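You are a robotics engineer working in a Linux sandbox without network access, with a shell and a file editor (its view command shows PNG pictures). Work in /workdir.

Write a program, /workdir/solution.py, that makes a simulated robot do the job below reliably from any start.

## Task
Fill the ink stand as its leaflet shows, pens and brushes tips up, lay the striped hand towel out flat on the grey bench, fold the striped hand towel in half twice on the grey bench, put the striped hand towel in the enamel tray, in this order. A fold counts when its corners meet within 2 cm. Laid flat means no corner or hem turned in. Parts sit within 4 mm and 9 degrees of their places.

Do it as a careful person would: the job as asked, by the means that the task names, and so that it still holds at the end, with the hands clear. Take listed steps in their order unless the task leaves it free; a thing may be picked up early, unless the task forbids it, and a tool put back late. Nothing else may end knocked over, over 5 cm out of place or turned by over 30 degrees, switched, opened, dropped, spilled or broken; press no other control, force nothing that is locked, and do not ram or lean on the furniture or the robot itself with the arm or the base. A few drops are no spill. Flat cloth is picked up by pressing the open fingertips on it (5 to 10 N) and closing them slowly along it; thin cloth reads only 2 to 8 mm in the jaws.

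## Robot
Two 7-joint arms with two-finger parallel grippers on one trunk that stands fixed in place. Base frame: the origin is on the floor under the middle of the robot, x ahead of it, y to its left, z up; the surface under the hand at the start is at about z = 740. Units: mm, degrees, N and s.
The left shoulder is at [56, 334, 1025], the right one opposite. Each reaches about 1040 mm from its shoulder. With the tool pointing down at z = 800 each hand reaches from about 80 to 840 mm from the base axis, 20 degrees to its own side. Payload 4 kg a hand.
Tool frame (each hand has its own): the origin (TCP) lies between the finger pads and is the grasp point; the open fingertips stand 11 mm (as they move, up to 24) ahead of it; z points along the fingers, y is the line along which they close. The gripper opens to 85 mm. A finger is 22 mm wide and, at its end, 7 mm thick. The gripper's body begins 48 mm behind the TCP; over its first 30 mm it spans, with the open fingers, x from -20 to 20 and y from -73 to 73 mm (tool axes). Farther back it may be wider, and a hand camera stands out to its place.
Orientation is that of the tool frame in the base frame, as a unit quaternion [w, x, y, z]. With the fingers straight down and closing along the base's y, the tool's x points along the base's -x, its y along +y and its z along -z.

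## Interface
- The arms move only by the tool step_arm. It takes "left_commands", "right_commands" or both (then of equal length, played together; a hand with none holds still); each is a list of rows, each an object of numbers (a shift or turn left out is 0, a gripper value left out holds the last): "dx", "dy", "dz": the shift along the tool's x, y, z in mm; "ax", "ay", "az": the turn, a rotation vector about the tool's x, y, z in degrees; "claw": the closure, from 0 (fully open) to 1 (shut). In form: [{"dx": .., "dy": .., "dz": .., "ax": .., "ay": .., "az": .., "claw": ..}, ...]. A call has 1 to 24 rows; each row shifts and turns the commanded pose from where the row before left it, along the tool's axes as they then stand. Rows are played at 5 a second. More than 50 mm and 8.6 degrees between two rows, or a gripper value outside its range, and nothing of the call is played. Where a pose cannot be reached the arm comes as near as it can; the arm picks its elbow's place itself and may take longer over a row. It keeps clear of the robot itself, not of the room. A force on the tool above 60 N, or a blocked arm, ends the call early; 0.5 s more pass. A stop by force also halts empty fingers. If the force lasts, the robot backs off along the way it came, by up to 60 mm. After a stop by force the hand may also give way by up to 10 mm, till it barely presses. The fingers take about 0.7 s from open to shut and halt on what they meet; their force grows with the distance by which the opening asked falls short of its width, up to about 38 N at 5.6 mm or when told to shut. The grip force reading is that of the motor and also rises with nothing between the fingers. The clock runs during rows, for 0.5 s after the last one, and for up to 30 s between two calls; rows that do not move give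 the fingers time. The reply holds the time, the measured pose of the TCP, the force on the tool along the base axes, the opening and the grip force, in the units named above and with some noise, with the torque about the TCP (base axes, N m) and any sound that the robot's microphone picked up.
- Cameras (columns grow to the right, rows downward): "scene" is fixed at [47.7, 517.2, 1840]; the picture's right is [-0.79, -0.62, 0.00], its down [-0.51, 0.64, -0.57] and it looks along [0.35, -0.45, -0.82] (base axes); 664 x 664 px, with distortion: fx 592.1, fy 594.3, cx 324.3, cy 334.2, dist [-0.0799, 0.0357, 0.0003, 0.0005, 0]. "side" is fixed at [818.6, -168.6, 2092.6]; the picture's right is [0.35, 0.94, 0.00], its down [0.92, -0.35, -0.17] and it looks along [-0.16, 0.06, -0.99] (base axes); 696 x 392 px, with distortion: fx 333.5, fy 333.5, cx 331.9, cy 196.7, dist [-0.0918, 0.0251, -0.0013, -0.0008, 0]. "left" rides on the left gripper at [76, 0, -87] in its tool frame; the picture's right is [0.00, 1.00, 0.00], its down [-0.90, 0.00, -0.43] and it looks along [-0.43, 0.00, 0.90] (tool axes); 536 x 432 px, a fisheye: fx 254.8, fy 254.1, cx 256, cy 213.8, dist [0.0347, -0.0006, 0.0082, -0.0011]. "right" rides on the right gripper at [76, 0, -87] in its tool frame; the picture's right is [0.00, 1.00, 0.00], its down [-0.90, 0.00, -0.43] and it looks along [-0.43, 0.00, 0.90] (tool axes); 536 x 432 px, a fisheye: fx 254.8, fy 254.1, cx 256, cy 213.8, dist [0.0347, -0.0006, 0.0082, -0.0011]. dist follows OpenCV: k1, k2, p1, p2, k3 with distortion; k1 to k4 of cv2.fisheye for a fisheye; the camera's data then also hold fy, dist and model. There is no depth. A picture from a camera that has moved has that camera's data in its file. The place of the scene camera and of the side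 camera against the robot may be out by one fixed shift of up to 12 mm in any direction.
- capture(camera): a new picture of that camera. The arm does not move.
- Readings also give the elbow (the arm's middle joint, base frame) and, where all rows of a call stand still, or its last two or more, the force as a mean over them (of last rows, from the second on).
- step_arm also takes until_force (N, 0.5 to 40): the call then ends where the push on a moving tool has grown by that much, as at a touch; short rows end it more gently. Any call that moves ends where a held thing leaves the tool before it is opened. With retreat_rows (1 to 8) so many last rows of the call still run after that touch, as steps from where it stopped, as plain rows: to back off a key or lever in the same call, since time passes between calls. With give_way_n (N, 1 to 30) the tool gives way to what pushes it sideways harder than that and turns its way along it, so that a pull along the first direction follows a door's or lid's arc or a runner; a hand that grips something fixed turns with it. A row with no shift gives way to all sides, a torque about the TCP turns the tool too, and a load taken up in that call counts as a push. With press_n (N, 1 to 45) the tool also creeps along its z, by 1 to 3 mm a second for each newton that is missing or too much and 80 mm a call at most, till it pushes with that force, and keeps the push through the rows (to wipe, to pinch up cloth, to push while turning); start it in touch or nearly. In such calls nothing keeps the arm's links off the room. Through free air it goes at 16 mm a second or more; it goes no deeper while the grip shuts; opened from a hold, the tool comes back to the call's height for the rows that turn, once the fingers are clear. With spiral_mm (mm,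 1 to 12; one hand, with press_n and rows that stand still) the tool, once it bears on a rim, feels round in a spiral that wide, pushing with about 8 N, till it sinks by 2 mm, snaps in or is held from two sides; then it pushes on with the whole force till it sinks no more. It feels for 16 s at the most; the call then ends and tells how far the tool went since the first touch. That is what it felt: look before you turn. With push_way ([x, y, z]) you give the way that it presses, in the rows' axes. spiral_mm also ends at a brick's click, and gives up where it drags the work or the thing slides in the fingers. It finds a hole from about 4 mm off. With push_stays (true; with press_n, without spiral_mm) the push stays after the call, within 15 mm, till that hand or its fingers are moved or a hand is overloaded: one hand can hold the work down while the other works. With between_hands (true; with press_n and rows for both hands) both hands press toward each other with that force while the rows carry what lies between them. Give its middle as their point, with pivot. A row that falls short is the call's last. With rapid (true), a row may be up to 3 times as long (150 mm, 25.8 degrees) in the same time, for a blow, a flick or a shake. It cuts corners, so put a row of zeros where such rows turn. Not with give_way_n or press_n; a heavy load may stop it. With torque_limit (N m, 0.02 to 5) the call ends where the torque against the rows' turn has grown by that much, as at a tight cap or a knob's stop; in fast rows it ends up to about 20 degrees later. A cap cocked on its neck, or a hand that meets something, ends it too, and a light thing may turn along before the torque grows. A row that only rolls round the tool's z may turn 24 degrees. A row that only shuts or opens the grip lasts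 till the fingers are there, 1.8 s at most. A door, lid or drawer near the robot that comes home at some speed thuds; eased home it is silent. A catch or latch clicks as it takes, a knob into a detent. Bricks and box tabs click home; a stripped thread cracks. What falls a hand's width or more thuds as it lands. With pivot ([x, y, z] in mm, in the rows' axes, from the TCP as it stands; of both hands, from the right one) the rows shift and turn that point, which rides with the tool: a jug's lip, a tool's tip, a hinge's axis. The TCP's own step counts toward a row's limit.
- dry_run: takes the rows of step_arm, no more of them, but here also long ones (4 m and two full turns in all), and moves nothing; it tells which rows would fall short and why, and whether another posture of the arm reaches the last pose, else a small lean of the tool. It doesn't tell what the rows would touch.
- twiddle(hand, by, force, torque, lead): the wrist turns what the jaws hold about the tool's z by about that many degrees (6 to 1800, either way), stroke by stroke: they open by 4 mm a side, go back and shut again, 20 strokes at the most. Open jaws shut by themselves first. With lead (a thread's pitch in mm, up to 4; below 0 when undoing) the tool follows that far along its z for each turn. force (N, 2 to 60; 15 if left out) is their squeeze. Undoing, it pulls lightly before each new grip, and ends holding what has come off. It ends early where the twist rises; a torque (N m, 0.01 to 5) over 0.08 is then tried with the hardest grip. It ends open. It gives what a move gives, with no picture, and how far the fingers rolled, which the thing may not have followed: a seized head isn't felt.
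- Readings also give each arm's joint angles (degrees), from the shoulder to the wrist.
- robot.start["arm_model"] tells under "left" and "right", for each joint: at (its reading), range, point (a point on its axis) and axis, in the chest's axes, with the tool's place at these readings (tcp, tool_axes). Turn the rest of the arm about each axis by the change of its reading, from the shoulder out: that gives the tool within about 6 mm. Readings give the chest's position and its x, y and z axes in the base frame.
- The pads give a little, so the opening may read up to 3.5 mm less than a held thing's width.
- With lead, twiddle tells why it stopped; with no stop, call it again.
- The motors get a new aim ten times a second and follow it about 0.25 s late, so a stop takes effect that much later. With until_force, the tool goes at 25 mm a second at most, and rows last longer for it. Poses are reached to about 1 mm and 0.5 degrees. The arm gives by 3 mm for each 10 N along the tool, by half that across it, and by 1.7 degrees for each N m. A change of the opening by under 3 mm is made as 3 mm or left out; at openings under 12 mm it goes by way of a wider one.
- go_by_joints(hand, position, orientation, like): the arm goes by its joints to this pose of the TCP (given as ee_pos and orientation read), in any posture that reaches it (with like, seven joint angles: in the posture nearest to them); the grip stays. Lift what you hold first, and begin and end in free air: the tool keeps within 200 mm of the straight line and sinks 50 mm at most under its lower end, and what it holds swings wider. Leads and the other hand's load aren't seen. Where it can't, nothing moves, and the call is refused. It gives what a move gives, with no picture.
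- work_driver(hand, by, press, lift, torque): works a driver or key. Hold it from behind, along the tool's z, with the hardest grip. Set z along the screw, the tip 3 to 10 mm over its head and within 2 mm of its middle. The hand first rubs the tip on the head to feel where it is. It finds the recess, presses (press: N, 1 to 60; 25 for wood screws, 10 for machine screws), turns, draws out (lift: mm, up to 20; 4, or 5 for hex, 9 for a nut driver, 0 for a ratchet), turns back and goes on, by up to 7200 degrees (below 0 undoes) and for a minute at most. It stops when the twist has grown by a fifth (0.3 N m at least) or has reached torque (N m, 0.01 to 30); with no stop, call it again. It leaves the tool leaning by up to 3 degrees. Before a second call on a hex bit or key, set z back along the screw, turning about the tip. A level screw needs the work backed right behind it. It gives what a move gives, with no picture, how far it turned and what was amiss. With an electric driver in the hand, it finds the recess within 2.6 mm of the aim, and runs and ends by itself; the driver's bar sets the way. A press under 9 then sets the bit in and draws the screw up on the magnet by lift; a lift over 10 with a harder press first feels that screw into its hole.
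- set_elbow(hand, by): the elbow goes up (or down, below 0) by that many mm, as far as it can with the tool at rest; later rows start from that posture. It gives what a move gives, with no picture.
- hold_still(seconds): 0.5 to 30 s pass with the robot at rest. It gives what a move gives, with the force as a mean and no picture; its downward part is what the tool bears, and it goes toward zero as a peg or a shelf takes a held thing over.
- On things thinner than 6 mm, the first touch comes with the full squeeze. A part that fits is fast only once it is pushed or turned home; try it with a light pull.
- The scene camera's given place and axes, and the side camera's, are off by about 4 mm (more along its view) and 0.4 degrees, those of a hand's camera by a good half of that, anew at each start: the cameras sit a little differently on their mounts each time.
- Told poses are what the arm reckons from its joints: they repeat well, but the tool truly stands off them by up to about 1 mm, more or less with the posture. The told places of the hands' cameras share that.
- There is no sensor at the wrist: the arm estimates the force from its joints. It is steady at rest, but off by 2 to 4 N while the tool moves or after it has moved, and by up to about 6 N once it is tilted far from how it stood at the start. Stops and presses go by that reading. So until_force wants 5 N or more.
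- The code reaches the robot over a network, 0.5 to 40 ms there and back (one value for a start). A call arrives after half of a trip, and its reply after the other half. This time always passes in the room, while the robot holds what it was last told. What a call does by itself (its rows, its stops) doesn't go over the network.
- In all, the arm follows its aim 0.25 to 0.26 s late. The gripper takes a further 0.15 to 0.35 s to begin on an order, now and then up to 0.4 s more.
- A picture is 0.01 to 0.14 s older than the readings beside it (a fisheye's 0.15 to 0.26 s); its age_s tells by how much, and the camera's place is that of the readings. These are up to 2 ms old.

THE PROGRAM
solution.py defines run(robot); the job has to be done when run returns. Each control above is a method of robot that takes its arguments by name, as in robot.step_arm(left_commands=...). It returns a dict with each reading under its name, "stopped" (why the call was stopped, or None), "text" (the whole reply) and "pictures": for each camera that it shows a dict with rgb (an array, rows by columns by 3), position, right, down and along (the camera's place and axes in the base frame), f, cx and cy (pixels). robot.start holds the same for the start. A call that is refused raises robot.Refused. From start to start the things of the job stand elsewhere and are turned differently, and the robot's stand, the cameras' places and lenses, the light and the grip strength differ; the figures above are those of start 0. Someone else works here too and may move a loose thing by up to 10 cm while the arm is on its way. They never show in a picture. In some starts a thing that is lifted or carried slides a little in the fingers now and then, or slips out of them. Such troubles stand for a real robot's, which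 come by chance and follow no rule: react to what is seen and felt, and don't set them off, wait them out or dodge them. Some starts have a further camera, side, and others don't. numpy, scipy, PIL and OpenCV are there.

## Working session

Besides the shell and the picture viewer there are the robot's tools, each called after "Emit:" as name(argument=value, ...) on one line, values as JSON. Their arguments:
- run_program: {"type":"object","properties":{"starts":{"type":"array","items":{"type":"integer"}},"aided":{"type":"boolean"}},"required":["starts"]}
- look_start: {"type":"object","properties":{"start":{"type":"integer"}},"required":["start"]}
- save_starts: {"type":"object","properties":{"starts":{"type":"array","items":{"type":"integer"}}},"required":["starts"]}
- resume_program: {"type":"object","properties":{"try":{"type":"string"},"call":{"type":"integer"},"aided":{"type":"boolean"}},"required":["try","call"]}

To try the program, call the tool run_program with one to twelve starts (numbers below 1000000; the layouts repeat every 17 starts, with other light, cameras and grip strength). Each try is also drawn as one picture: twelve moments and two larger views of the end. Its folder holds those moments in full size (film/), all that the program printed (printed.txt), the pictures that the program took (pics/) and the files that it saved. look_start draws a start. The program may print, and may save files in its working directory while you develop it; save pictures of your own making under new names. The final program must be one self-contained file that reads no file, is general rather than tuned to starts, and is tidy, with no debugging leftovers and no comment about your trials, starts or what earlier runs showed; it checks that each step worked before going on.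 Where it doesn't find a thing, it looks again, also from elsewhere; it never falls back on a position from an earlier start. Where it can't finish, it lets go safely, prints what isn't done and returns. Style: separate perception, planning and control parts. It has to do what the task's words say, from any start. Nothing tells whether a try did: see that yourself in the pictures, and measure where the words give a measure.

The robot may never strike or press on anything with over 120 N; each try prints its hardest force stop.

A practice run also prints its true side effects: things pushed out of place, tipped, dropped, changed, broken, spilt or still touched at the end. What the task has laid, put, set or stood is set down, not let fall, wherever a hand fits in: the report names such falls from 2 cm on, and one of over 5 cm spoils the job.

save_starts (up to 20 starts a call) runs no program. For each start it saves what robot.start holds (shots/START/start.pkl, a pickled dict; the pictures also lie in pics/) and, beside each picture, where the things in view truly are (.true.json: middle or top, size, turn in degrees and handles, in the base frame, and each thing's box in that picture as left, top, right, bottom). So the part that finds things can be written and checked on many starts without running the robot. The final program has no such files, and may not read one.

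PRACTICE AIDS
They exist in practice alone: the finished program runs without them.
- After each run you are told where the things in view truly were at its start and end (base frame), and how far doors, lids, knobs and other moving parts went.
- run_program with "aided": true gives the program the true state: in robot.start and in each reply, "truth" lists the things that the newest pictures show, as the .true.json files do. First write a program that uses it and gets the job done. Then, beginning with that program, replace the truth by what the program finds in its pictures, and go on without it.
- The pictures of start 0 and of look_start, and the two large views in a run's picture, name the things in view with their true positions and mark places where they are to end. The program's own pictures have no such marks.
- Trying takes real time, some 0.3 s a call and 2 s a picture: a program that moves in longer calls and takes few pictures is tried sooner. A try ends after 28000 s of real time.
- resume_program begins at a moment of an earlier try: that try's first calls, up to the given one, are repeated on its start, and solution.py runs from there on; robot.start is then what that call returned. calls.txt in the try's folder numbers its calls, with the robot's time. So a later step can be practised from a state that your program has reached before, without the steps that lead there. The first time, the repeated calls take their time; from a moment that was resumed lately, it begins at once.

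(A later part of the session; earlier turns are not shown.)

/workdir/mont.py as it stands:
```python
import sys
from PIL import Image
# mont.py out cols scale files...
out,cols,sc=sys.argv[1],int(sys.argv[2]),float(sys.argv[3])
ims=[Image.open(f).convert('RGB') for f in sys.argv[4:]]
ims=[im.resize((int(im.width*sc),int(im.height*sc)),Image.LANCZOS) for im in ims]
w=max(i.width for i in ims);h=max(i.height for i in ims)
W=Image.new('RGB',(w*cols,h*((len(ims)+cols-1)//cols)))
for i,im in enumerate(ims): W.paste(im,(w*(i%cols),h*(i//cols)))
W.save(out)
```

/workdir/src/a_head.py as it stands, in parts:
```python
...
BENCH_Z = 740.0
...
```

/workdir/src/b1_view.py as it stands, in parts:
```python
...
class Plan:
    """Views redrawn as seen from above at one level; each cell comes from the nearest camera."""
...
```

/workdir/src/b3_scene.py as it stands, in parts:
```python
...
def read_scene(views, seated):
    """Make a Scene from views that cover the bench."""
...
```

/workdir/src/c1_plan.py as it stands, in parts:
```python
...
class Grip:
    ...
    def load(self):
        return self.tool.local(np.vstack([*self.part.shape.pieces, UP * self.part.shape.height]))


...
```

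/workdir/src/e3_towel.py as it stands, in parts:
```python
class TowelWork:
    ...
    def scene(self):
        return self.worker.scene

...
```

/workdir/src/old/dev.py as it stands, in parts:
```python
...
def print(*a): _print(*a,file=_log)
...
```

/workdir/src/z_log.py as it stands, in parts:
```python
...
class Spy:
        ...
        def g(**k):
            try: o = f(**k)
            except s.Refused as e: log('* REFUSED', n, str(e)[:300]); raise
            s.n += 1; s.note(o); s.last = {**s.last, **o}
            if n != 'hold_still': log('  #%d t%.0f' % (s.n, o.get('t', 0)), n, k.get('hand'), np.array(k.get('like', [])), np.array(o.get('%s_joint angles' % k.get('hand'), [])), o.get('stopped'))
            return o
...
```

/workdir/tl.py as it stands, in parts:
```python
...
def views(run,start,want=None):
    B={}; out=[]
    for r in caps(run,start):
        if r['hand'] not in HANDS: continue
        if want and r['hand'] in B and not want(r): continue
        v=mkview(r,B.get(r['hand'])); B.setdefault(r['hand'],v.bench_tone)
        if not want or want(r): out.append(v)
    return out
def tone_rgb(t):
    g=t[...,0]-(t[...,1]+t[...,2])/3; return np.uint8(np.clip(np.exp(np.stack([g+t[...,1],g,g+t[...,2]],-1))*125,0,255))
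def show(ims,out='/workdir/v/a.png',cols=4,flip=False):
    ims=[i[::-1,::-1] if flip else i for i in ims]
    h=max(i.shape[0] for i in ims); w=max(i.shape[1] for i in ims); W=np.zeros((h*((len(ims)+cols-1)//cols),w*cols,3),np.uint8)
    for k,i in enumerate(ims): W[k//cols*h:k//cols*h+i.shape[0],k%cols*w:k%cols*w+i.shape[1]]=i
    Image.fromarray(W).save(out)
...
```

View /workdir/v/a.png

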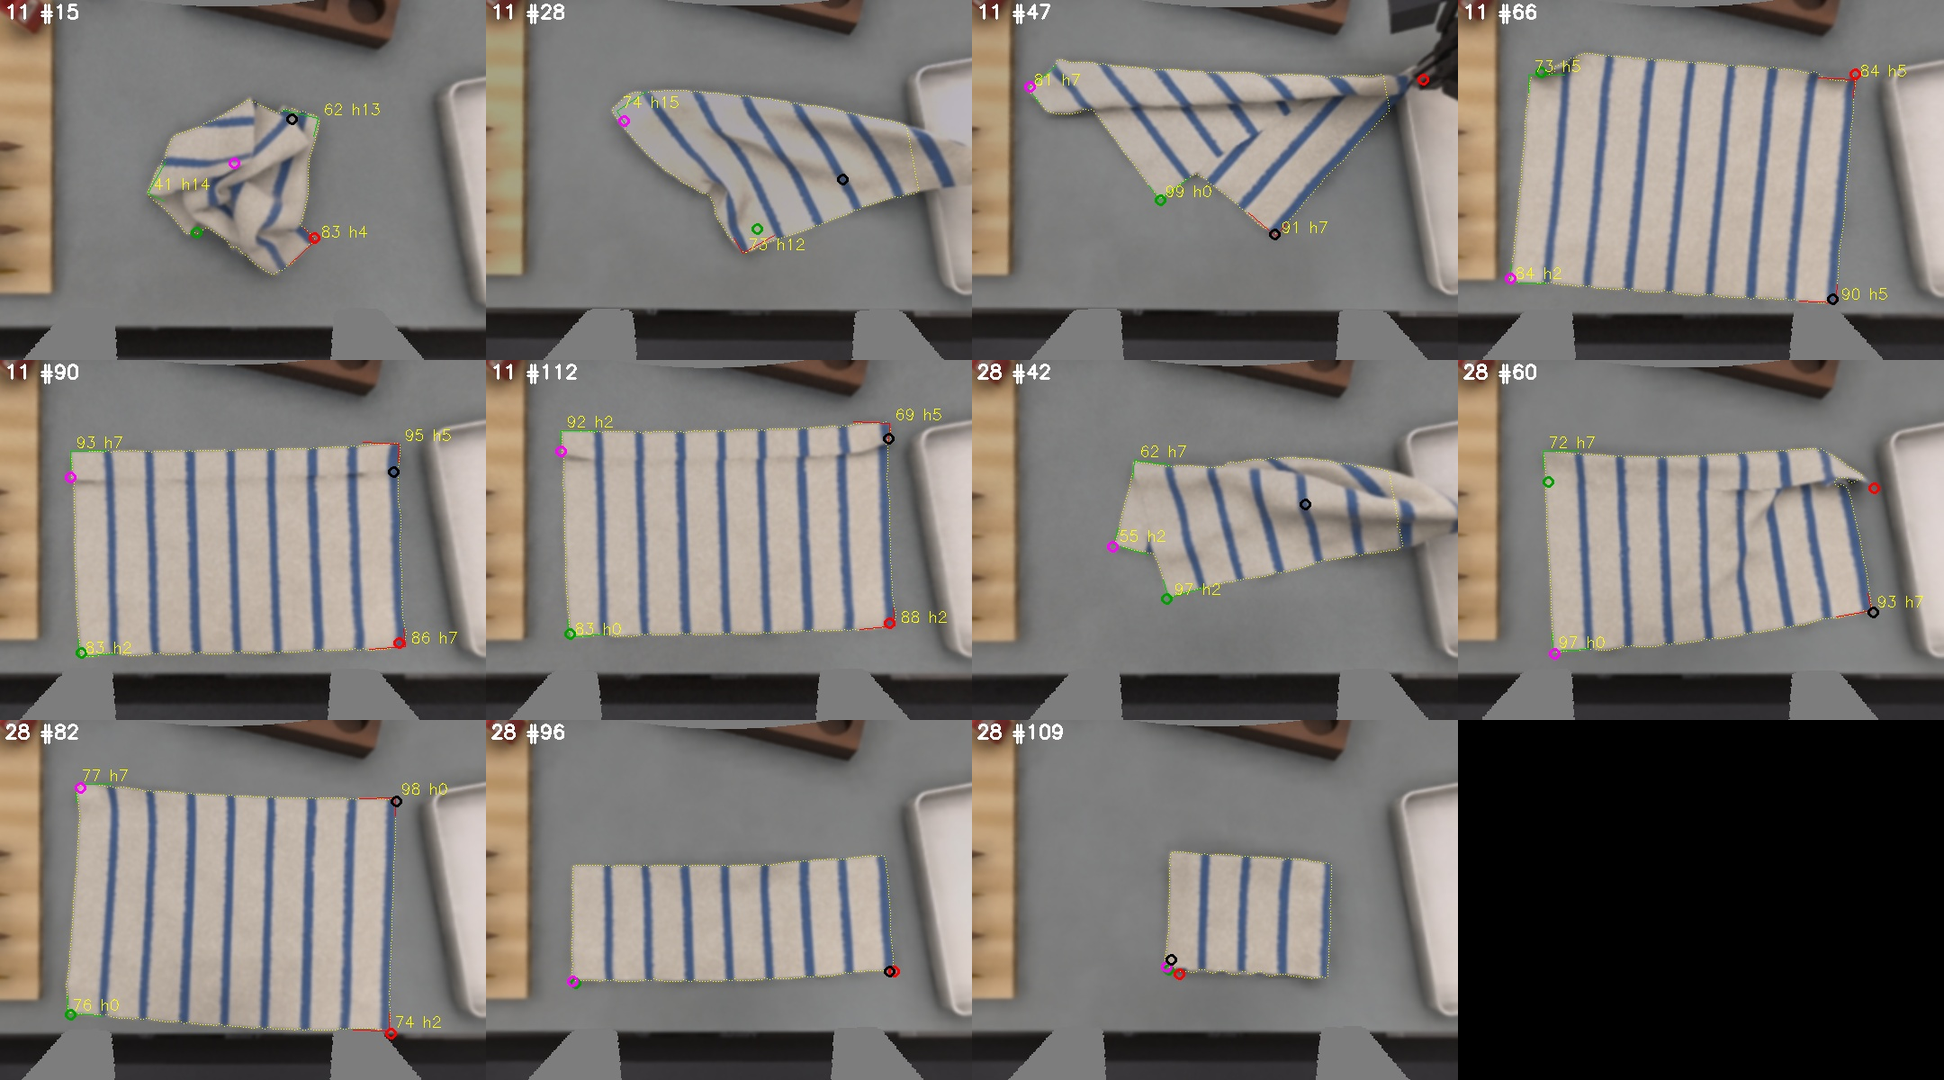

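```bash
cd /workdir && python3 mont.py v/a.png 4 0.9 runs/021_start12/i0[79]*.jpg runs/021_start29/i0[89]*.jpg runs/021_start29/i1*.jpg runs/021_start46/i066.jpg runs/021_start46/i121.jpg runs/021_start32/i0[4-9]*.jpg runs/021_start32/i1*.jpg; python3 -c "
from PIL import Image; print(Image.open('v/a.png').size)"
```

```text
(1944, 1080)
```

View /workdir/v/a.png

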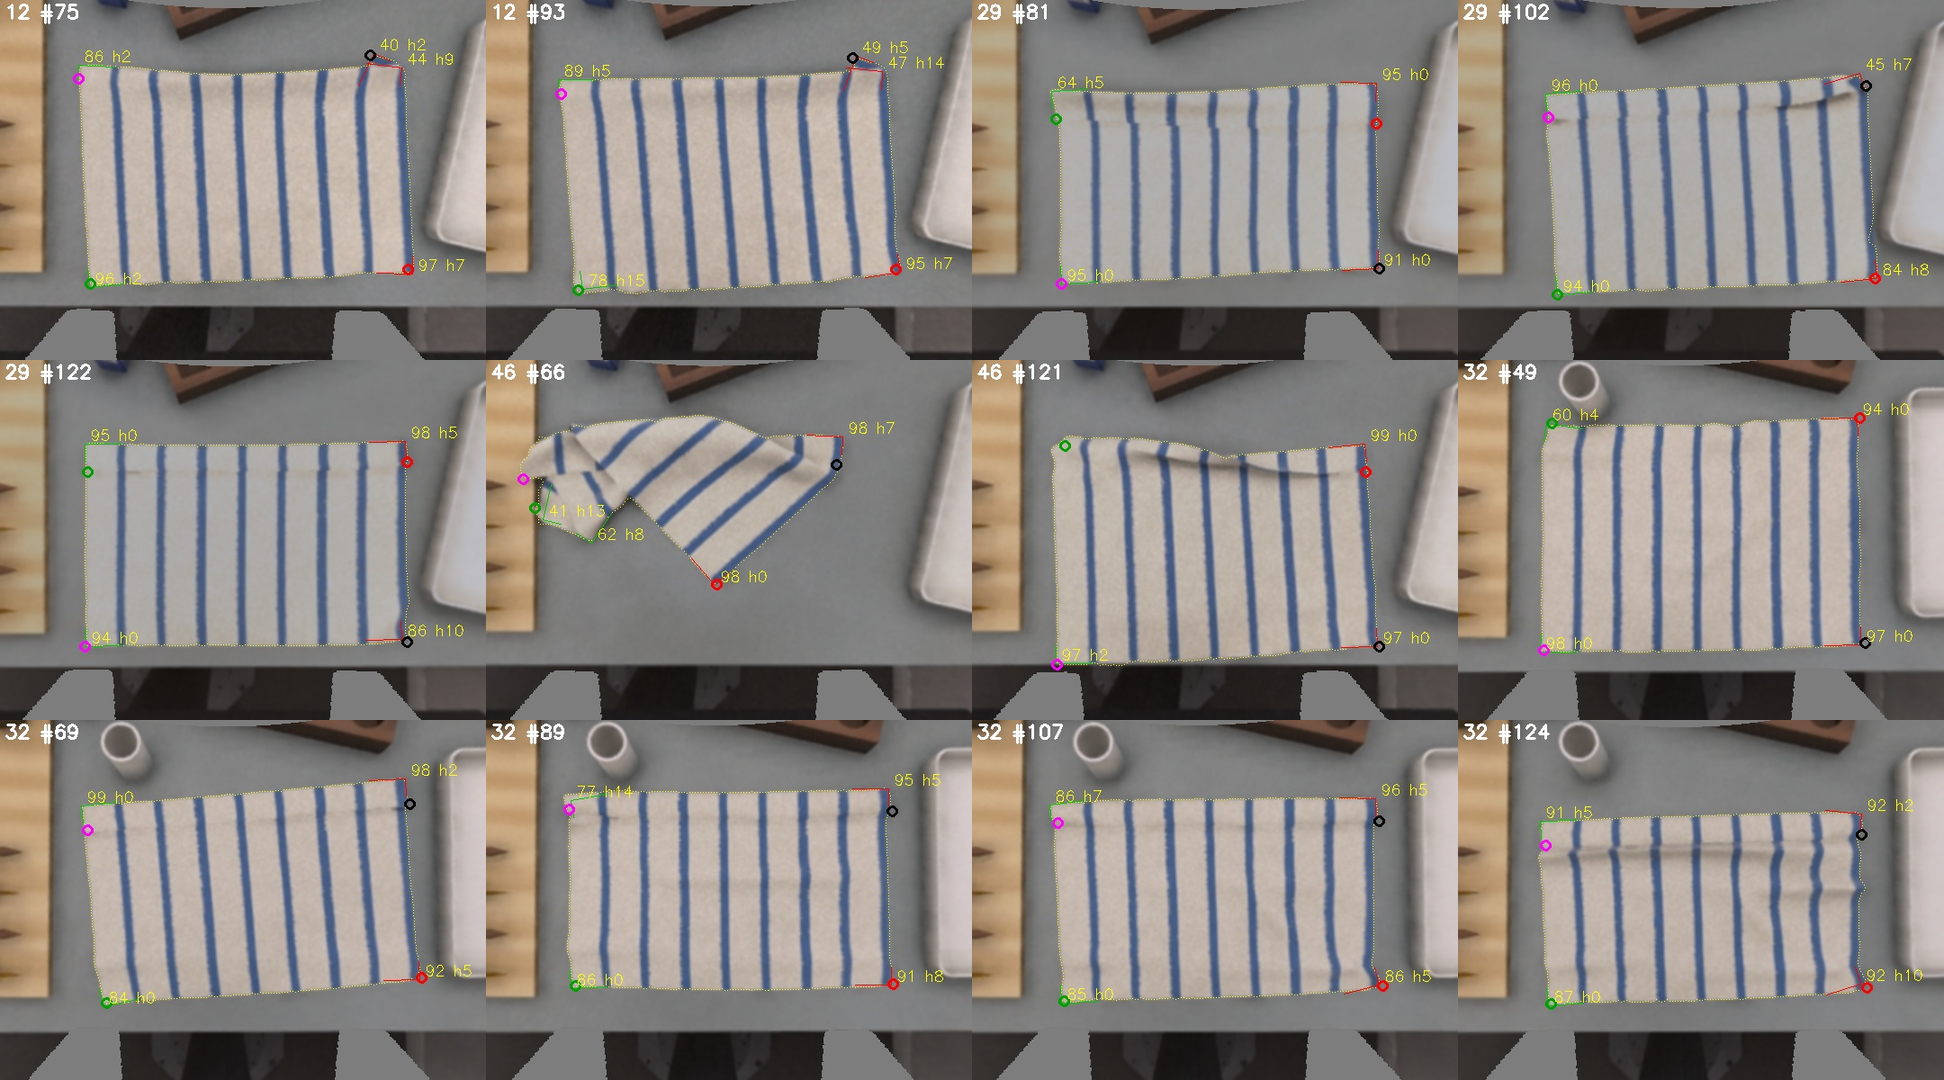

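```bash
cd /workdir
cat src/c0_arm.py; sed -n 1,175p src/c1_plan.py
```

```text
# --------------------------------------------------------------------------------------
# Planning: the arms' paths and postures
# --------------------------------------------------------------------------------------

UPPER_ARM, FOREARM, HAND_LENGTH = 421.0, 314.0, 309.0


def shoulder(hand):
    return np.array([60.0, 335.0 * SIDE[hand], 1025.0])


def wrist_roll(hand, pose):
    """How far the camera is turned from the way the arm points."""
    pointing = heading(pose.point - pose.axes[:, 2] * HAND_LENGTH - shoulder(hand))
    return abs(facing_and_lean(hand, pose.axes)[0] - pointing)


def reachable(hand, pose, roll=125.0):
    """Whether the arm holds this tool pose with its elbow up and its joints off their ends."""
    span = pose.point - pose.axes[:, 2] * HAND_LENGTH - shoulder(hand)
    length = np.linalg.norm(span)
    if not 262.0 < length < 715.0:
        return False
    bend = np.arccos((length ** 2 + FOREARM ** 2 - UPPER_ARM ** 2) / (2 * length * FOREARM))
    forearm = unit(span) * np.cos(bend) - unit(UP - unit(span) * unit(span)[2]) * np.sin(bend)
    return angle_between(forearm, pose.axes[:, 2]) < 110.0 and wrist_roll(hand, pose) < roll


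def line_of(hand, start, end, rows):
    """Tool poses on the way from one to another, with the roll kept inside the wrist's range."""
    first, last = facing_and_lean(hand, start.axes), facing_and_lean(hand, end.axes)
    poses = []
    for share in np.arange(1, rows + 1) / rows:
        angles = first + (last - first) * share
        poses.append(Pose(start.point + (end.point - start.point) * share, tool_axes(angles[0], angles[1:])))
    return poses


def rows_needed(hand, start, end, step):
    change = facing_and_lean(hand, end.axes) - facing_and_lean(hand, start.axes)
    swing = np.hypot(abs(change[0]) + 0.5 * np.linalg.norm(change[1:]), np.linalg.norm(change[1:]))
    return int(max(1, np.ceil(np.linalg.norm(end.point - start.point) / step), np.ceil(swing / 8.0)))


def path_through(hand, poses, step=45.0):
    """One pose per row, from the first of these poses through the others."""
    return [pose for start, end in zip(poses, poses[1:]) for pose in line_of(hand, start, end, rows_needed(hand, start, end, step))]


class Arm:
    """An arm's kinematics. The robot follows rows with the least joint motion, so its elbow drifts."""

    def __init__(self, start, hand):
        model = start["arm_model"][hand]
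        chest = Pose(np.array(start["chest position"], float), np.array(start["chest axes"], float).T)
        self.side, self.told, self.limits = SIDE[hand], np.array(model["at"], float), np.array(model["range"], float)
        self.points, self.axes = chest.place(model["point"]), np.array(model["axis"], float) @ chest.axes.T
        self.tool = Pose(chest.place(model["tcp"]), chest.axes @ np.array(model["tool_axes"], float).T)

    def links(self, joints):
        """The tool's pose, and a point on each joint's axis with its direction."""
        frame, points, axes = Pose(np.zeros(3), np.eye(3)), [], []
        for point, axis, swing in zip(self.points, self.axes, turn(self.axes * (joints - self.told)[:, None])):
            points.append(frame.place(point))
            axes.append(frame.axes @ axis)
            frame = Pose(frame.place(point - swing @ point), frame.axes @ swing)
        return Pose(frame.place(self.tool.point), frame.axes @ self.tool.axes), np.array(points), np.array(axes)

    def followed(self, joints, goal):
        """The joints after a short move of the tool to `goal`."""
        for _ in range(3):
            tool, points, axes = self.links(joints)
            jacobian = np.vstack([np.cross(axes, tool.point - points).T / 1000.0, axes.T])
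            miss = np.r_[(goal.point - tool.point) / 1000.0, Rotation.from_matrix(goal.axes @ tool.axes.T).as_rotvec()]
            joints = joints + np.degrees(jacobian.T @ np.linalg.solve(jacobian @ jacobian.T + 1e-4 * np.eye(6), miss))
        return joints

    def swing_axes(self, span):
        """Across the line from shoulder to wrist: the way up, and the way outward."""
        top = unit(UP - unit(span) * unit(span)[2])
        return np.array([top, self.side * np.cross(top, unit(span))])

    def posture(self, pose, swivel, wrist_sign):
        """The joints for a tool pose, with the elbow swung outward by `swivel` and the wrist bent one way or the other."""
        span = pose.point - pose.axes[:, 2] * HAND_LENGTH - self.points[1]
        cos = np.clip((UPPER_ARM ** 2 + span @ span - FOREARM ** 2) / (2 * UPPER_ARM * np.linalg.norm(span)), -1.0, 1.0)
        upper = unit(span) * cos + way(swivel) @ self.swing_axes(span) * np.sqrt(1.0 - cos ** 2)
        wanted = [UP, upper, span - upper * UPPER_ARM, pose.axes[:, 2], pose.axes[:, 0]]
        joints = np.zeros(7)
        joints[1::2] = np.array([angle_between(*wanted[index:index + 2]) for index in range(3)]) * [1.0, 1.0, wrist_sign]
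        for index in range(4):
            tool, points, axes = self.links(joints)
            now, goal, axis = (points[3] - points[1], points[5] - points[3], tool.axes[:, 2], tool.axes[:, 0])[index], wanted[index + 1], axes[2 * index]
            joints[2 * index] = heading([now @ goal - (now @ axis) * (goal @ axis), np.cross(now, goal) @ axis])
        return self.followed(joints, pose)

    def strain(self, joints, path, wall):
        """How near a path comes to the joints' ends, the wall or a straight wrist. Under 0 it is easy, from 10 on it would fail."""
        worst = -10.0
        for pose in path:
            joints = self.followed(joints, pose)
            tool, points, _ = self.links(joints)
            swivel = heading(self.swing_axes(points[5] - points[1]) @ (points[3] - points[1]))
            slack = np.minimum(joints - self.limits[:, 0], self.limits[:, 1] - joints) * [0.4, 1.0, 0.4, 2.0, 0.4, 2.0, 0.4]
            worst = max(worst, 11.0 - slack.min(), 0.25 * (wall + 125.0 - points[3, 1]), 0.25 * (abs(swivel - 15.0) - 38.0),
                        0.5 * (16.0 - abs(joints[5])), 3.0 * np.linalg.norm(tool.point - pose.point) - 10.0)
            if worst > 40.0:
                break
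        return float(worst)

    def best_posture(self, joints, path, wall):
        """The posture at the first pose of a path from which it goes best, and its strain; nearer to `joints` is better."""
        postures = [self.posture(path[0], swivel, sign) for swivel in (20.0, 5.0, 35.0, -12.0, 48.0) for sign in (1.0, -1.0)]
        postures = [posture for posture in postures if abs(posture[4]) < 140.0] or postures
        strains = [self.strain(posture, path, wall) for posture in postures]
        best = np.argmin([max(strain, -3.0) + 0.02 * abs(posture - joints).max() + 0.1 * index
                          for index, (strain, posture) in enumerate(zip(strains, postures))])
        return postures[best], strains[best]


# --------------------------------------------------------------------------------------
# Planning: clearance and grips
# --------------------------------------------------------------------------------------

def hand_points(opening):
    """Points on the outside of a hand and its camera, in the tool frame."""
    half, tip = opening / 2, FINGER_REACH - 13.0 * (opening / 85.0) ** 3
    finger = np.vstack([box_points((-11, half, tip - 38), (11, half + 7, tip), 3),
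                        box_points((-15, half, tip - 62), (15, half + 26, tip - 42), 3),
                        box_points((-20, 10, -78), (20, 50 + half * 0.55, -52), 3)])
    body = [ring_points(radius, z, 10) for radius, z in ((39, -85), (40, -110), (44, -140), (46, -180), (46, -230), (50, -300))]
    return np.vstack([finger, finger * [1, -1, 1], *body, CAMERA_MOUNT + box_points((-21, -21, -26), (21, 21, 14), 3)])


class Relief:
    """A height map of all that the hands have to keep clear of."""

    CELL = 4.0

    def __init__(self, scene, without=None, towel=True):
        self.plan = plan = Plan([], (60.0, -1000.0), (1150.0, 760.0), BENCH_Z, self.CELL)
        bench = scene.resample(scene.bench, plan)
        known = np.zeros(bench.shape, bool)
        heights = np.full(bench.shape, BENCH_Z, np.float32)

        def add(mask, top):
            heights[mask] = np.maximum(heights, top)[mask]
            known[grown(mask, 14 / self.CELL)] = True

        if scene.board is not None:
            add(plan.inside(footprint(scene.board, scene.board_size)), BOARD_TOP)
        if scene.tray is not None:
            add(plan.inside(footprint(scene.tray, TRAY_SIZE + 6.0)), TRAY_TOP)
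        if scene.stand is not None:
            add(plan.inside(footprint(scene.stand, STAND_SIZE + 4.0)), STAND_TOP)
            for part in scene.seated - {without}:
                seat = scene.seat_of(part)
                if part.shape is BOTTLE:
                    add(plan.inside(footprint(seat, (32.0, 32.0))), SEAT_Z + 39.0)
                add(plan.near(seat.point, {BOTTLE: 12.0, POT: 19.0, PEN: 10.0}[part.shape]), SEAT_Z + part.shape.height)
        for part, spots in scene.spots.items():
            if part.shape is not PEN and spots and part not in scene.seated:
                add(plan.near(spots[0], 27.0), BENCH_Z if part is without else scene.floor_under(spots[0]) + part.shape.height)
        if scene.towel is not None:
            cloth = scene.resample(scene.towel, plan)
            rise = np.minimum(85.0, 15.0 + 2.0 * self.CELL * ndimage.distance_transform_edt(cloth))
            add(cloth, BENCH_Z + rise * towel)
        if scene.leaflet is not None:
            local = scene.leaflet.local(np.dstack([plan.xy, heights]))
            add((local[..., 0] > -5.0) & (local[..., 0] < 280.0) & (np.abs(local[..., 1]) < 225.0), BENCH_Z + np.minimum(2.05 * (local[..., 0] + 5.0), 275.0))
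        add(opened(shrunk(bench, 3) & scene.resample(scene.plan.seen & ~scene.bare, plan) & ~known, 2), BENCH_Z + 50.0)
        self.wall = float(plan.xy[bench][:, 1].min())
        heights[plan.xy[..., 1] < self.wall + 30.0] = 2000.0
        self.heights = heights
        free = bench & (heights < BENCH_Z + 1.0) & scene.resample(scene.plan.seen, plan)
        self.room = (ndimage.distance_transform_edt(free) * self.CELL).astype(np.float32)

    def clearance(self, pose, points):
        """The least height of these tool points above what lies under them."""
        world = pose.place(points)
        cells = np.clip(np.round((world[:, :2] - self.plan.low) / self.CELL).astype(int), 0, np.array(self.heights.shape) - 1)
        return float((world[:, 2] - self.heights[cells[:, 0], cells[:, 1]]).min())

    def free_places(self, room, cost, count=150):
        """Bare places of the bench with so much room around them, the cheapest first."""
        places, rooms = self.plan.xy[::4, ::4].reshape(-1, 2), self.room[::4, ::4].ravel()
        places, rooms = places[rooms >= room], rooms[rooms >= room]
        return places[np.argsort(cost(places, rooms))][:count]


def crossing_level(hand, start, goal, relief, points):
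    """The height at which a hand can go straight from above one pose to above another."""
    across = path_through(hand, [start.at_height(BENCH_Z), start.at_height(BENCH_Z), goal.at_height(BENCH_Z)], 8.0)
    return BENCH_Z + 22.0 - min(relief.clearance(pose, points) for pose in across)


def swing_route(hand, arm, joints, start, goals, level, relief, points):
    """A way by the joints from above `start` to above the first goal, into the posture that suits all goals best."""
    for higher in (0.0, 30.0, 65.0, 110.0, 170.0):
        leaving, arrival = (pose.at_height(max(pose.point[2], level + higher)) for pose in (start, goals[0]))
        first = joints
        for pose in path_through(hand, [start, leaving]):
            first = arm.followed(first, pose)
        last, strain = arm.best_posture(first, [arrival] + path_through(hand, [arrival, *goals]), relief.wall)
        swing = [arm.links(first + (last - first) * share)[0] for share in np.linspace(0.0, 1.0, 30)]
        if min(relief.clearance(pose, points) for pose in swing) > 20.0:
            return leaving, arrival, last, strain
    return None


def camera_above(hand, point, height, facing, tilt=0.0):
    """The tool pose that puts its camera this high over a point, the wrist leaning away from the camera by `tilt`."""
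    axes = tool_axes(facing, -tilt * way(facing))
    return Pose(at(point, BENCH_Z + height) - axes @ CAMERA_MOUNT, axes)


def viewpoint(hand, relief, point, height, facing=None, tilts=(0.0, 15.0, -12.0, 28.0), load=None):
    """A tool pose that is in reach and clear of things, with the camera over a point; None if there is none."""
    points = hand_points(85.0) if load is None else np.vstack([hand_points(20.0), load])
    if facing is None:
        facing = heading(at(point, 0.0) - shoulder(hand))
    for higher in (0.0, 50.0, 100.0, 160.0):
        for turned in (0.0, 40.0, -40.0, 80.0, -80.0, 115.0, -115.0):
            for tilt in tilts:
                pose = camera_above(hand, point, height + higher, facing + turned, tilt)
                if reachable(hand, pose) and relief.clearance(pose, points) > 20.0:
                    return pose
    return None


@dataclass
class Grip:
    """A hand's hold on a part: the tool's frame in the part's frame."""
    hand: str
    part: Part
    tool: Pose
    opening: float

    def tool_for(self, frame):
        return Pose(frame.place(self.tool.point), frame.axes @ self.tool.axes)

    def part_in(self, tool):
        axes = tool.axes @ self.tool.axes.T
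        return Pose(tool.point - axes @ self.tool.point, axes)

    @property
    def load(self):
        return self.tool.local(np.vstack([*self.part.shape.pieces, UP * self.part.shape.height]))


def on_its_side(frame):
    """The same axis as `frame`, rolled so that x points down and y is level."""
    axis = frame.axes[:, 2]
    level = unit(np.cross(UP, axis))
    return Pose(frame.point, np.array([np.cross(level, axis), level, axis]).T)


def standing_grips(hand, part):
    """From above, on the upper part of the body."""
    return [Grip(hand, part, Pose(UP * 47.0, tool_axes(facing)), part.shape.width + 22.0)
            for facing in range(0, 360, 90 if part.shape is BOTTLE else 15)]


def lying_grips(hand, part, frame, floor, slanted):
    """Across a lying part. A slanted grip comes from the side of its top, so that the hand can then stand it up."""
    grips = []
    for angle, flip in ((40.0, 1.0),) if slanted else ((90.0, 1.0), (90.0, -1.0)):
        cos, sin = way(angle)
        along = {(PEN, True): 62.0, (PEN, False): 60.0, (BOTTLE, True): 37.0, (BOTTLE, False): 20.0, (POT, True): 38.0, (POT, False): 26.0}[part.shape, slanted]
        axes = np.array([[-cos * flip, 0.0, -sin * flip], [0.0, flip, 0.0], [sin, 0.0, -cos]]).T
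        lowest = -(frame.axes @ axes @ box_points((-11, 0, 0), (11, 0, FINGER_REACH)).T)[2].min()
        above = max(8.0, floor + 1.5 + lowest - frame.place(UP * (along - 11.0 * slanted))[2])
        grips.append(Grip(hand, part, Pose(np.array([-above, 0.0, along]), axes), part.shape.width + (16.0 if part.shape is PEN else 22.0)))
    return grips


def best_grip(grips, frame, relief, least=-1.0):
    """Of the grips in reach, the one with the most room for the hand and the least roll of the wrist."""
    scored = []
    for grip in grips:
        tool = grip.tool_for(frame)
        if reachable(grip.hand, tool):
            rooms = [relief.clearance(tool, hand_points(grip.opening + more)) for more in (0.0, 14.0)]
            if rooms[0] > least:
                scored.append((min(rooms[0], 5.0) + 0.3 * min(rooms[1], 5.0) - 0.03 * wrist_roll(grip.hand, tool), grip))
    return max(scored, key=lambda entry: entry[0])[1] if scored else None


def resting_place(grip, relief, near, floor_lying, lying, avoid=()):
    """Where the held part can be set down so that the right hand can take it on from there."""
    part, hand = grip.part, grip.hand

    def cost(places, rooms):
        return 0.25 * np.linalg.norm(places - near[:2], axis=1) - np.minimum(rooms, 90.0)
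```

```bash
cd /workdir && python3 - <<'E'
import json,glob,pickle
for s in range(17):
    f=sorted(glob.glob(f'shots/{s}/pics/*scene.true.json'))
    T=json.load(open(f[0])); T=T if isinstance(T,list) else T.get('things',T)
    for t in T:
        if t['name']=='striped hand towel': print(s,{k:v for k,v in t.items() if k not in('box','own_corners','name')}) if s in (0,5) else print(s,t.get('size'),t.get('flat_size'))
        if t['name']=='grey bench' and s==0: print(t)
r=pickle.load(open('runs/021_start28/cap109.pkl','rb'))
print([t for t in r['truth'] if 'towel' in t['name']])
E
cat runs/021_start28/printed.txt | tail -5; ls runs/021_start28 | head -30
```

```text
0 {'centre': [462.0, -129.0, 759.0], 'corners': [[378.0, -187.0, 748.0], [540.0, -206.0, 741.0], [554.0, -129.0, 753.0], [446.0, -28.0, 753.0]], 'top_z': 813.0, 'lies_open': 0.27}
{'name': 'grey bench', 'top': [636.0, -66.0, 740.0], 'size': [1180.0, 760.0], 'yaw': -90.0}
1 None None
2 None None
3 None None
4 None None
5 {'centre': [421.0, -167.0, 760.0], 'corners': [[338.0, -230.0, 746.0], [502.0, -243.0, 741.0], [522.0, -150.0, 750.0], [387.0, -81.0, 755.0]], 'top_z': 809.0, 'lies_open': 0.28}
6 None None
7 None None
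8 None None
9 None None
10 None None
11 None None
12 None None
13 None None
14 None None
15 None None
16 None None
[{'name': 'striped hand towel', 'centre': [326.0, -139.0, 746.0], 'corners': [[262.0, -225.0, 756.0], [386.0, -230.0, 751.0], [397.0, -56.0, 758.0], [272.0, -47.0, 742.0]], 'top_z': 769.0, 'own_corners': [[264.0, -62.0, 742.0], [270.0, -50.0, 744.0], [272.0, -47.0, 742.0], [280.0, -52.0, 741.0]], 'lies_open': 0.26}, {'name': 'towel tray', 'top': [357.0, -412.0, 744.0], 'size': [184.0, 234.0], 'yaw': -80.0}]
calls.txt
cap005.pkl
cap007.pkl
cap010.pkl
cap013.pkl
cap016.pkl
cap026.pkl
cap029.pkl
cap039.pkl
cap042.pkl
cap057.pkl
cap060.pkl
cap079.pkl
cap082.pkl
cap096.pkl
cap109.pkl
film
film.png
i016.jpg
i029.jpg
i042.jpg
i060.jpg
i082.jpg
i096.jpg
i109.jpg
log.txt
pics
printed.txt
solution.py
```

```bash
cd /workdir && cat ed.py && python3 - <<'E'
import json,glob
for s in range(17):
    f=sorted(glob.glob(f'shots/{s}/pics/*scene.true.json'))
    T=json.load(open(f[0])); T=T if isinstance(T,list) else T.get('things',T)
    print(s,[(t['top'],t['yaw']) for t in T if t['name']=='grey bench'])
E
cat src/b3_scene.py; cat t2.py | head -40; cat tl.py
```

```text
def sub(f,a,b,n=1):
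    f='/workdir/src/'+f+'.py'; s=open(f).read(); assert a in s,(f,a); open(f,'w').write(s.replace(a,b) if n==0 else s.replace(a,b,n))
def cut(f,a,b,new):
    f='/workdir/src/'+f+'.py'; s=open(f).read(); i=s.index(a); j=s.index(b,i) if b else len(s); open(f,'w').write(s[:i]+new+s[j:])
def add(f,new):
    open('/workdir/src/'+f+'.py','a').write(new)
0 [([636.0, -66.0, 740.0], -90.0)]
1 [([586.0, -166.0, 740.0], -90.0)]
2 [([586.0, -116.0, 740.0], -90.0)]
3 [([586.0, -116.0, 740.0], -90.0)]
4 [([636.0, -116.0, 740.0], -90.0)]
5 [([586.0, -116.0, 740.0], -90.0)]
6 [([586.0, -116.0, 740.0], -90.0)]
7 [([586.0, -216.0, 740.0], -90.0)]
8 [([686.0, -116.0, 740.0], -90.0)]
9 [([586.0, -216.0, 740.0], -90.0)]
10 [([586.0, -116.0, 740.0], -90.0)]
11 [([586.0, -116.0, 740.0], -90.0)]
12 [([636.0, -166.0, 740.0], -90.0)]
13 [([586.0, -166.0, 740.0], -90.0)]
14 [([586.0, -116.0, 740.0], -90.0)]
15 [([686.0, -66.0, 740.0], -90.0)]
16 [([586.0, -116.0, 740.0], -90.0)]
@dataclass
class Scene:
    """What is known of the bench: from a survey, and from closer looks since."""
    plan: Plan
    bench: np.ndarray
    bare: np.ndarray
    front: float
    leaflet: Pose
    behind: np.ndarray
    stand: Pose
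    board: Pose
    board_size: np.ndarray
    tray: Pose
    towel: np.ndarray = None
    spots: dict = field(default_factory=dict)
    seated: set = field(default_factory=set)

    def resample(self, mask, plan):
        return self.plan.values(mask, plan.xy) > 0.5

    def furniture(self, plan, tray=True):
        """Mask in another plan of all that cannot be the towel on the bench."""
        mask = ~self.resample(self.bench & ~self.behind, plan)
        if self.board is not None:
            mask |= plan.inside(footprint(self.board, self.board_size + 4.0)) & ~coloured(plan, "stripe") & (plan.tones[..., 2] < -0.15)
        if tray and self.tray is not None:
            mask |= plan.inside(footprint(self.tray, TRAY_SIZE + 14.0))
        return mask

    def floor_under(self, xy):
        for frame, size, z in ((self.stand, STAND_SIZE, STAND_TOP), (self.board, self.board_size, BOARD_TOP), (self.tray, TRAY_SIZE, TRAY_FLOOR)):
            if frame is not None and (np.abs(frame.local(at(xy, 0.0))[:2]) < size / 2).all():
                return z
        return BENCH_Z

    def towel_middle(self):
        return None if self.towel is None else self.plan.xy[self.towel].mean(0)

    def towel_seen(self, cloth):
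        """Where the towel lay before, the bench is bare now."""
        if self.towel is not None:
            self.bare |= grown(self.towel, 8) & self.bench
        mask = cloth.plan.values(cloth.mask, self.plan.xy) > 0.5
        self.towel = mask if mask.any() else None

    def seat_of(self, part, turned=0.0):
        return level_frame(self.stand.place(at(part.seat, 0.0)), SEAT_Z, self.stand.yaw + turned)


SURVEY_LOW, SURVEY_HIGH = (150.0, -860.0), (1000.0, 580.0)


def read_scene(views, seated):
    """Make a Scene from views that cover the bench."""
    plan = Plan(views, SURVEY_LOW, SURVEY_HIGH, BENCH_Z + 20.0, 2.0)
    ground = Plan(views, SURVEY_LOW, SURVEY_HIGH, BENCH_Z, 2.0)
    top = blobs(opened(closed(coloured(ground, "bench"), 2), 6), 1)[0]
    bench = hull_of(top)
    middle = np.abs(ground.xy[0, :, 1] - np.median(ground.xy[top][:, 1])) < 300.0
    front = float(np.median(ground.xy[top[:, middle].argmax(0), 0, 0]))
    bench &= ground.xy[..., 0] >= front
    leaflet, behind = find_leaflet(plan)
    board, board_size = find_board(plan)
    shaded = (np.abs(plan.tones[..., 1:]) < 0.06).all(-1) & (plan.tones[..., 0] < 0.15) & (plan.tones[..., 0] > -0.4)
    scene = Scene(plan, bench, closed(shaded & plan.seen, 3) & bench, front, leaflet, behind, find_stand(plan, behind),
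                  board, board_size, find_tray(plan, behind | ~grown(bench, 20)), seated=seated)
    scene.towel = find_towel(plan, scene.furniture(plan))
    for part in PARTS:
        if part not in seated:
            scene.spots[part] = loose_spots(part, views, scene, SURVEY_LOW, SURVEY_HIGH)
    return scene


def loose_spots(part, views, scene, low, high):
    """Places on the bench where a part may be; those on the stand or the towel come last."""
    spots = part_spots(part, views, low, high, lambda plan: ~scene.resample(shrunk(scene.bench, 5) & ~scene.behind, plan))
    inner = shrunk(scene.towel, 8) if scene.towel is not None else np.zeros_like(scene.bench)

    def doubt(spot):
        return (scene.floor_under(spot) == STAND_TOP) + float(scene.plan.values(inner, spot))

    return sorted(spots, key=doubt)


def shows_seated(view, scene, part):
    """Whether the part shows where its seat would put it."""
    seat = scene.seat_of(part)
    if part.shape is POT:
        found = fit_pot([view], seat.point[:2], (SEAT_Z,))
        return found is not None and distance(found.point, seat.point) < 5.0
    points = np.outer(np.arange(60.0, 101.0, 4.0), UP) if part.shape is PEN else ring_points(6.0, BOTTLE.height)
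    pixels = view.project(seat.place(points))
    light, red, blue = view.sample(view.tones, pixels).T
    if part.colour == "black":
        return bool(np.mean((np.abs(red - 0.03) < 0.1) & (light < 0.0)) > 0.7)
    return bool(view.sample(grown(coloured(view, part.colour), 1).astype(np.float32), pixels).mean() > 0.6)


from tl import *
import time
for s in S13:
    A=views(13,s,lambda r:'towel' in r['tag'] or r['n']<12); V=A[-1]
    sc=read_scene(A[:3],set()); sc.seated=set(PARTS); 
    for p in PARTS:
        if sc.spots.get(p): sc.bare|=sc.plan.near(sc.spots[p][0],60)&sc.bench
    sc.spots={}
    R=Relief(sc,towel=False)
    if sc.stand is None: print(s,'no stand'); continue
    pl=flat_place(R,sc); st=pickle.load(open('shots/%d/start.pkl'%s,'rb')); arms={h:Arm(st,h) for h in HANDS}
    C=Cloth(V,sc,sc.towel_middle()); K=[k for k in C.corners() if k.score>.55]
    out=[]; t=time.time()
    for k in K:
        for h in corner_holds('right',k,R,sc):
            route=draw_route(h,pl)+[hang_pose(h,pl,330),*lay_route(h,pl,330,100,5,10)]
            path=path_through('right',[h.tool,h.tool,*route]); out.append((h.camera_inward,round(facing_and_lean('right',h.tool.axes)[0]),round(arms['right'].best_posture(np.zeros(7),path,R.wall)[1])))
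    hs={h:Hold(h,None,34,None) for h in HANDS}
    lean=steepest_lean(lambda l:{h:lay_route(hs[h],pl,331,100,10,l)[-2:] for h in HANDS},(45,35,25,15),R,18)
    print(s,pl.point[:2]-[sc.front,sc.stand.point[1]],pl.yaw,R.plan.values(R.room,footprint(pl,(246,357))),out,'%.1fs'%(time.time()-t),lean)
import glob,pickle,json,os,sys,re
from PIL import Image
for _f in ['a_head']+sorted(os.path.basename(f)[:-3] for f in glob.glob('/workdir/src/[bc][0-9]*.py')): exec(compile(open('/workdir/src/%s.py'%_f).read(),_f,'exec'))
np.set_printoptions(precision=2,suppress=True,linewidth=220)
def caps(run,start):
    d='/workdir/runs/%03d_start%d/'%(run,start)
    P=sorted(f for f in glob.glob(d+'pics/*.png') if '/000_' not in f); C=sorted(glob.glob(d+'cap*.pkl'),key=lambda f:int(re.findall(r'cap(\d+)',f)[0]))
    P=sorted(P,key=lambda f:int(os.path.basename(f).split('_')[0]))[-len(C):] if C else []
    out=[]
    for p,c in zip(P,C):
        r=pickle.load(open(c,'rb')); r['file']=p; r['hand']=p.split('_')[-1][:-4]; r['n']=int(re.findall(r'cap(\d+)',c)[0]); r['T']={t['name']:t for t in r['truth'] or []}; out.append(r)
    return out
def mkview(r,bench=None,mount=None):
    pic=json.load(open(r['file'].replace('.png','.json'))); pic['rgb']=np.array(Image.open(r['file']).convert('RGB')); h=r['hand']
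    w,x,y,z=r[h+'_orientation']
    v=View(pic,Pose(np.array(r[h+'_ee_pos']),Rotation.from_quat([x,y,z,w]).as_matrix()),r[h+'_gripper_width'],r.get('mount') if mount is None else mount,r.get('bench') if bench is None else bench); v.rec=r; return v
def views(run,start,want=None):
    B={}; out=[]
    for r in caps(run,start):
        if r['hand'] not in HANDS: continue
        if want and r['hand'] in B and not want(r): continue
        v=mkview(r,B.get(r['hand'])); B.setdefault(r['hand'],v.bench_tone)
        if not want or want(r): out.append(v)
    return out
def tone_rgb(t):
    g=t[...,0]-(t[...,1]+t[...,2])/3; return np.uint8(np.clip(np.exp(np.stack([g+t[...,1],g,g+t[...,2]],-1))*125,0,255))
def show(ims,out='/workdir/v/a.png',cols=4,flip=False):
    ims=[i[::-1,::-1] if flip else i for i in ims]
    h=max(i.shape[0] for i in ims); w=max(i.shape[1] for i in ims); W=np.zeros((h*((len(ims)+cols-1)//cols),w*cols,3),np.uint8)
    for k,i in enumerate(ims): W[k//cols*h:k//cols*h+i.shape[0],k%cols*w:k%cols*w+i.shape[1]]=i
    Image.fromarray(W).save(out)
S13=[0,1,2,3,4,7,8,10,12,13,14,16]
def rawview(png,opening=85.0):
    pic=json.load(open(png.replace('.png','.json'))); pic['rgb']=np.array(Image.open(png).convert('RGB'))
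    C=np.array([pic['right'],pic['down'],pic['along']]).T; M=np.array([[0,1,0],[-.9026,0,-.4305],[-.4305,0,.9026]]).T; R=C@M.T
    return View(pic,Pose(np.array(pic['position'])-R@CAMERA_MOUNT,R),opening)
def draw(C,corners,truth=None,size=None):
    im=np.ascontiguousarray(tone_rgb(C.plan.tones)); P=C.plan; q=lambda p:tuple(int(round(a)) for a in P.cells(p))
    for p in C.outline()[::2]: im[q(p)[1],q(p)[0]]=(255,255,0)
    for c in corners:
        col=(255,0,0) if c.striped else (0,200,0)
        cv2.line(im,q(c.point),q(c.point+c.long*40),col,2); cv2.line(im,q(c.point),q(c.point+c.short*20),col,2)
    if truth is not None:
        for i,p in enumerate(truth): cv2.circle(im,q(C.view.on_level(C.view.project(np.array(p)),P.z)),4,[(255,0,0),(0,160,0),(255,0,255),(0,0,0)][i],1)
    im=np.ascontiguousarray(im[::-1,::-1]); H,W=im.shape[:2]
    for c in corners: u,v=q(c.point); cv2.putText(im,'%d h%d'%(c.score*100,c.height),(W-u+5,H-v-5),0,0.45,(255,255,0),1)
    return im
```

```bash
cd /workdir && cat > t3.py <<'E'
from tl import *
ims=[]
for s in (11,28,45,12,29,15):
    A=views(21,s,lambda r:r['n']<18)
    T={}
    for v in A: T.update(v.rec['T'])
    sc=read_scene(A[:3],set())
    print(s,sc.front,T.get('grey bench',{}).get('top'), T['ink stand']['centre'],T['ink stand']['yaw'])
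    for v in A[2:]:
        P=Plan([v],(120,-400),(320,200),BENCH_Z,1.0)
        prof=np.median(P.tones[:,250:350,0],1); g=np.diff(ndimage.gaussian_filter1d(prof,1.5)); print('   edge',120+g.argmax(), v.camera.point)
    ims.append(tone_rgb(P.tones))
show(ims,cols=3,flip=True)
E
python3 t3.py
```

```text
11 194.0 [586.0, -116.0, 740.0] [573.0, -140.0, 753.0] -103.0
   edge 189 [ 489.8  -71.4 1179.2]
   edge 191 [ 355.1 -159.2 1084.5]
   edge 190 [ 354.4  -70.4 1084.5]
28 200.0 [586.0, -116.0, 740.0] [573.0, -140.0, 753.0] -103.0
   edge 196 [ 489.4  -72.1 1180. ]
   edge 197 [ 361.3 -156.2 1084.5]
   edge 197 [ 361.6  -65.9 1085.1]
45 236.0 [586.0, -116.0, 740.0] [573.0, -140.0, 753.0] -103.0
   edge 120 [ 479.4 -329.2 1179.9]
   edge 195 [ 370.  -153.2 1083.9]
12 242.0 [636.0, -166.0, 740.0] [623.0, -165.0, 753.0] -69.0
   edge 239 [ 488.8  -71.5 1179.2]
   edge 240 [ 466.8 -190.7 1084.4]
   edge 240 [ 467.  -101.4 1084.1]
29 250.0 [636.0, -166.0, 740.0] [623.0, -165.0, 753.0] -69.0
   edge 246 [ 488.8  -72.8 1179.2]
   edge 246 [ 470.6 -189.6 1085.2]
   edge 246 [ 470.5  -99.1 1084.7]
15 300.0 [686.0, -66.0, 740.0] [677.0, -92.0, 753.0] -103.0
   edge 297 [ 491.4  -71.1 1179.3]
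   edge 297 [ 559.5 -156.2 1084.6]
   edge 298 [ 560.7  -67.  1084.3]
```

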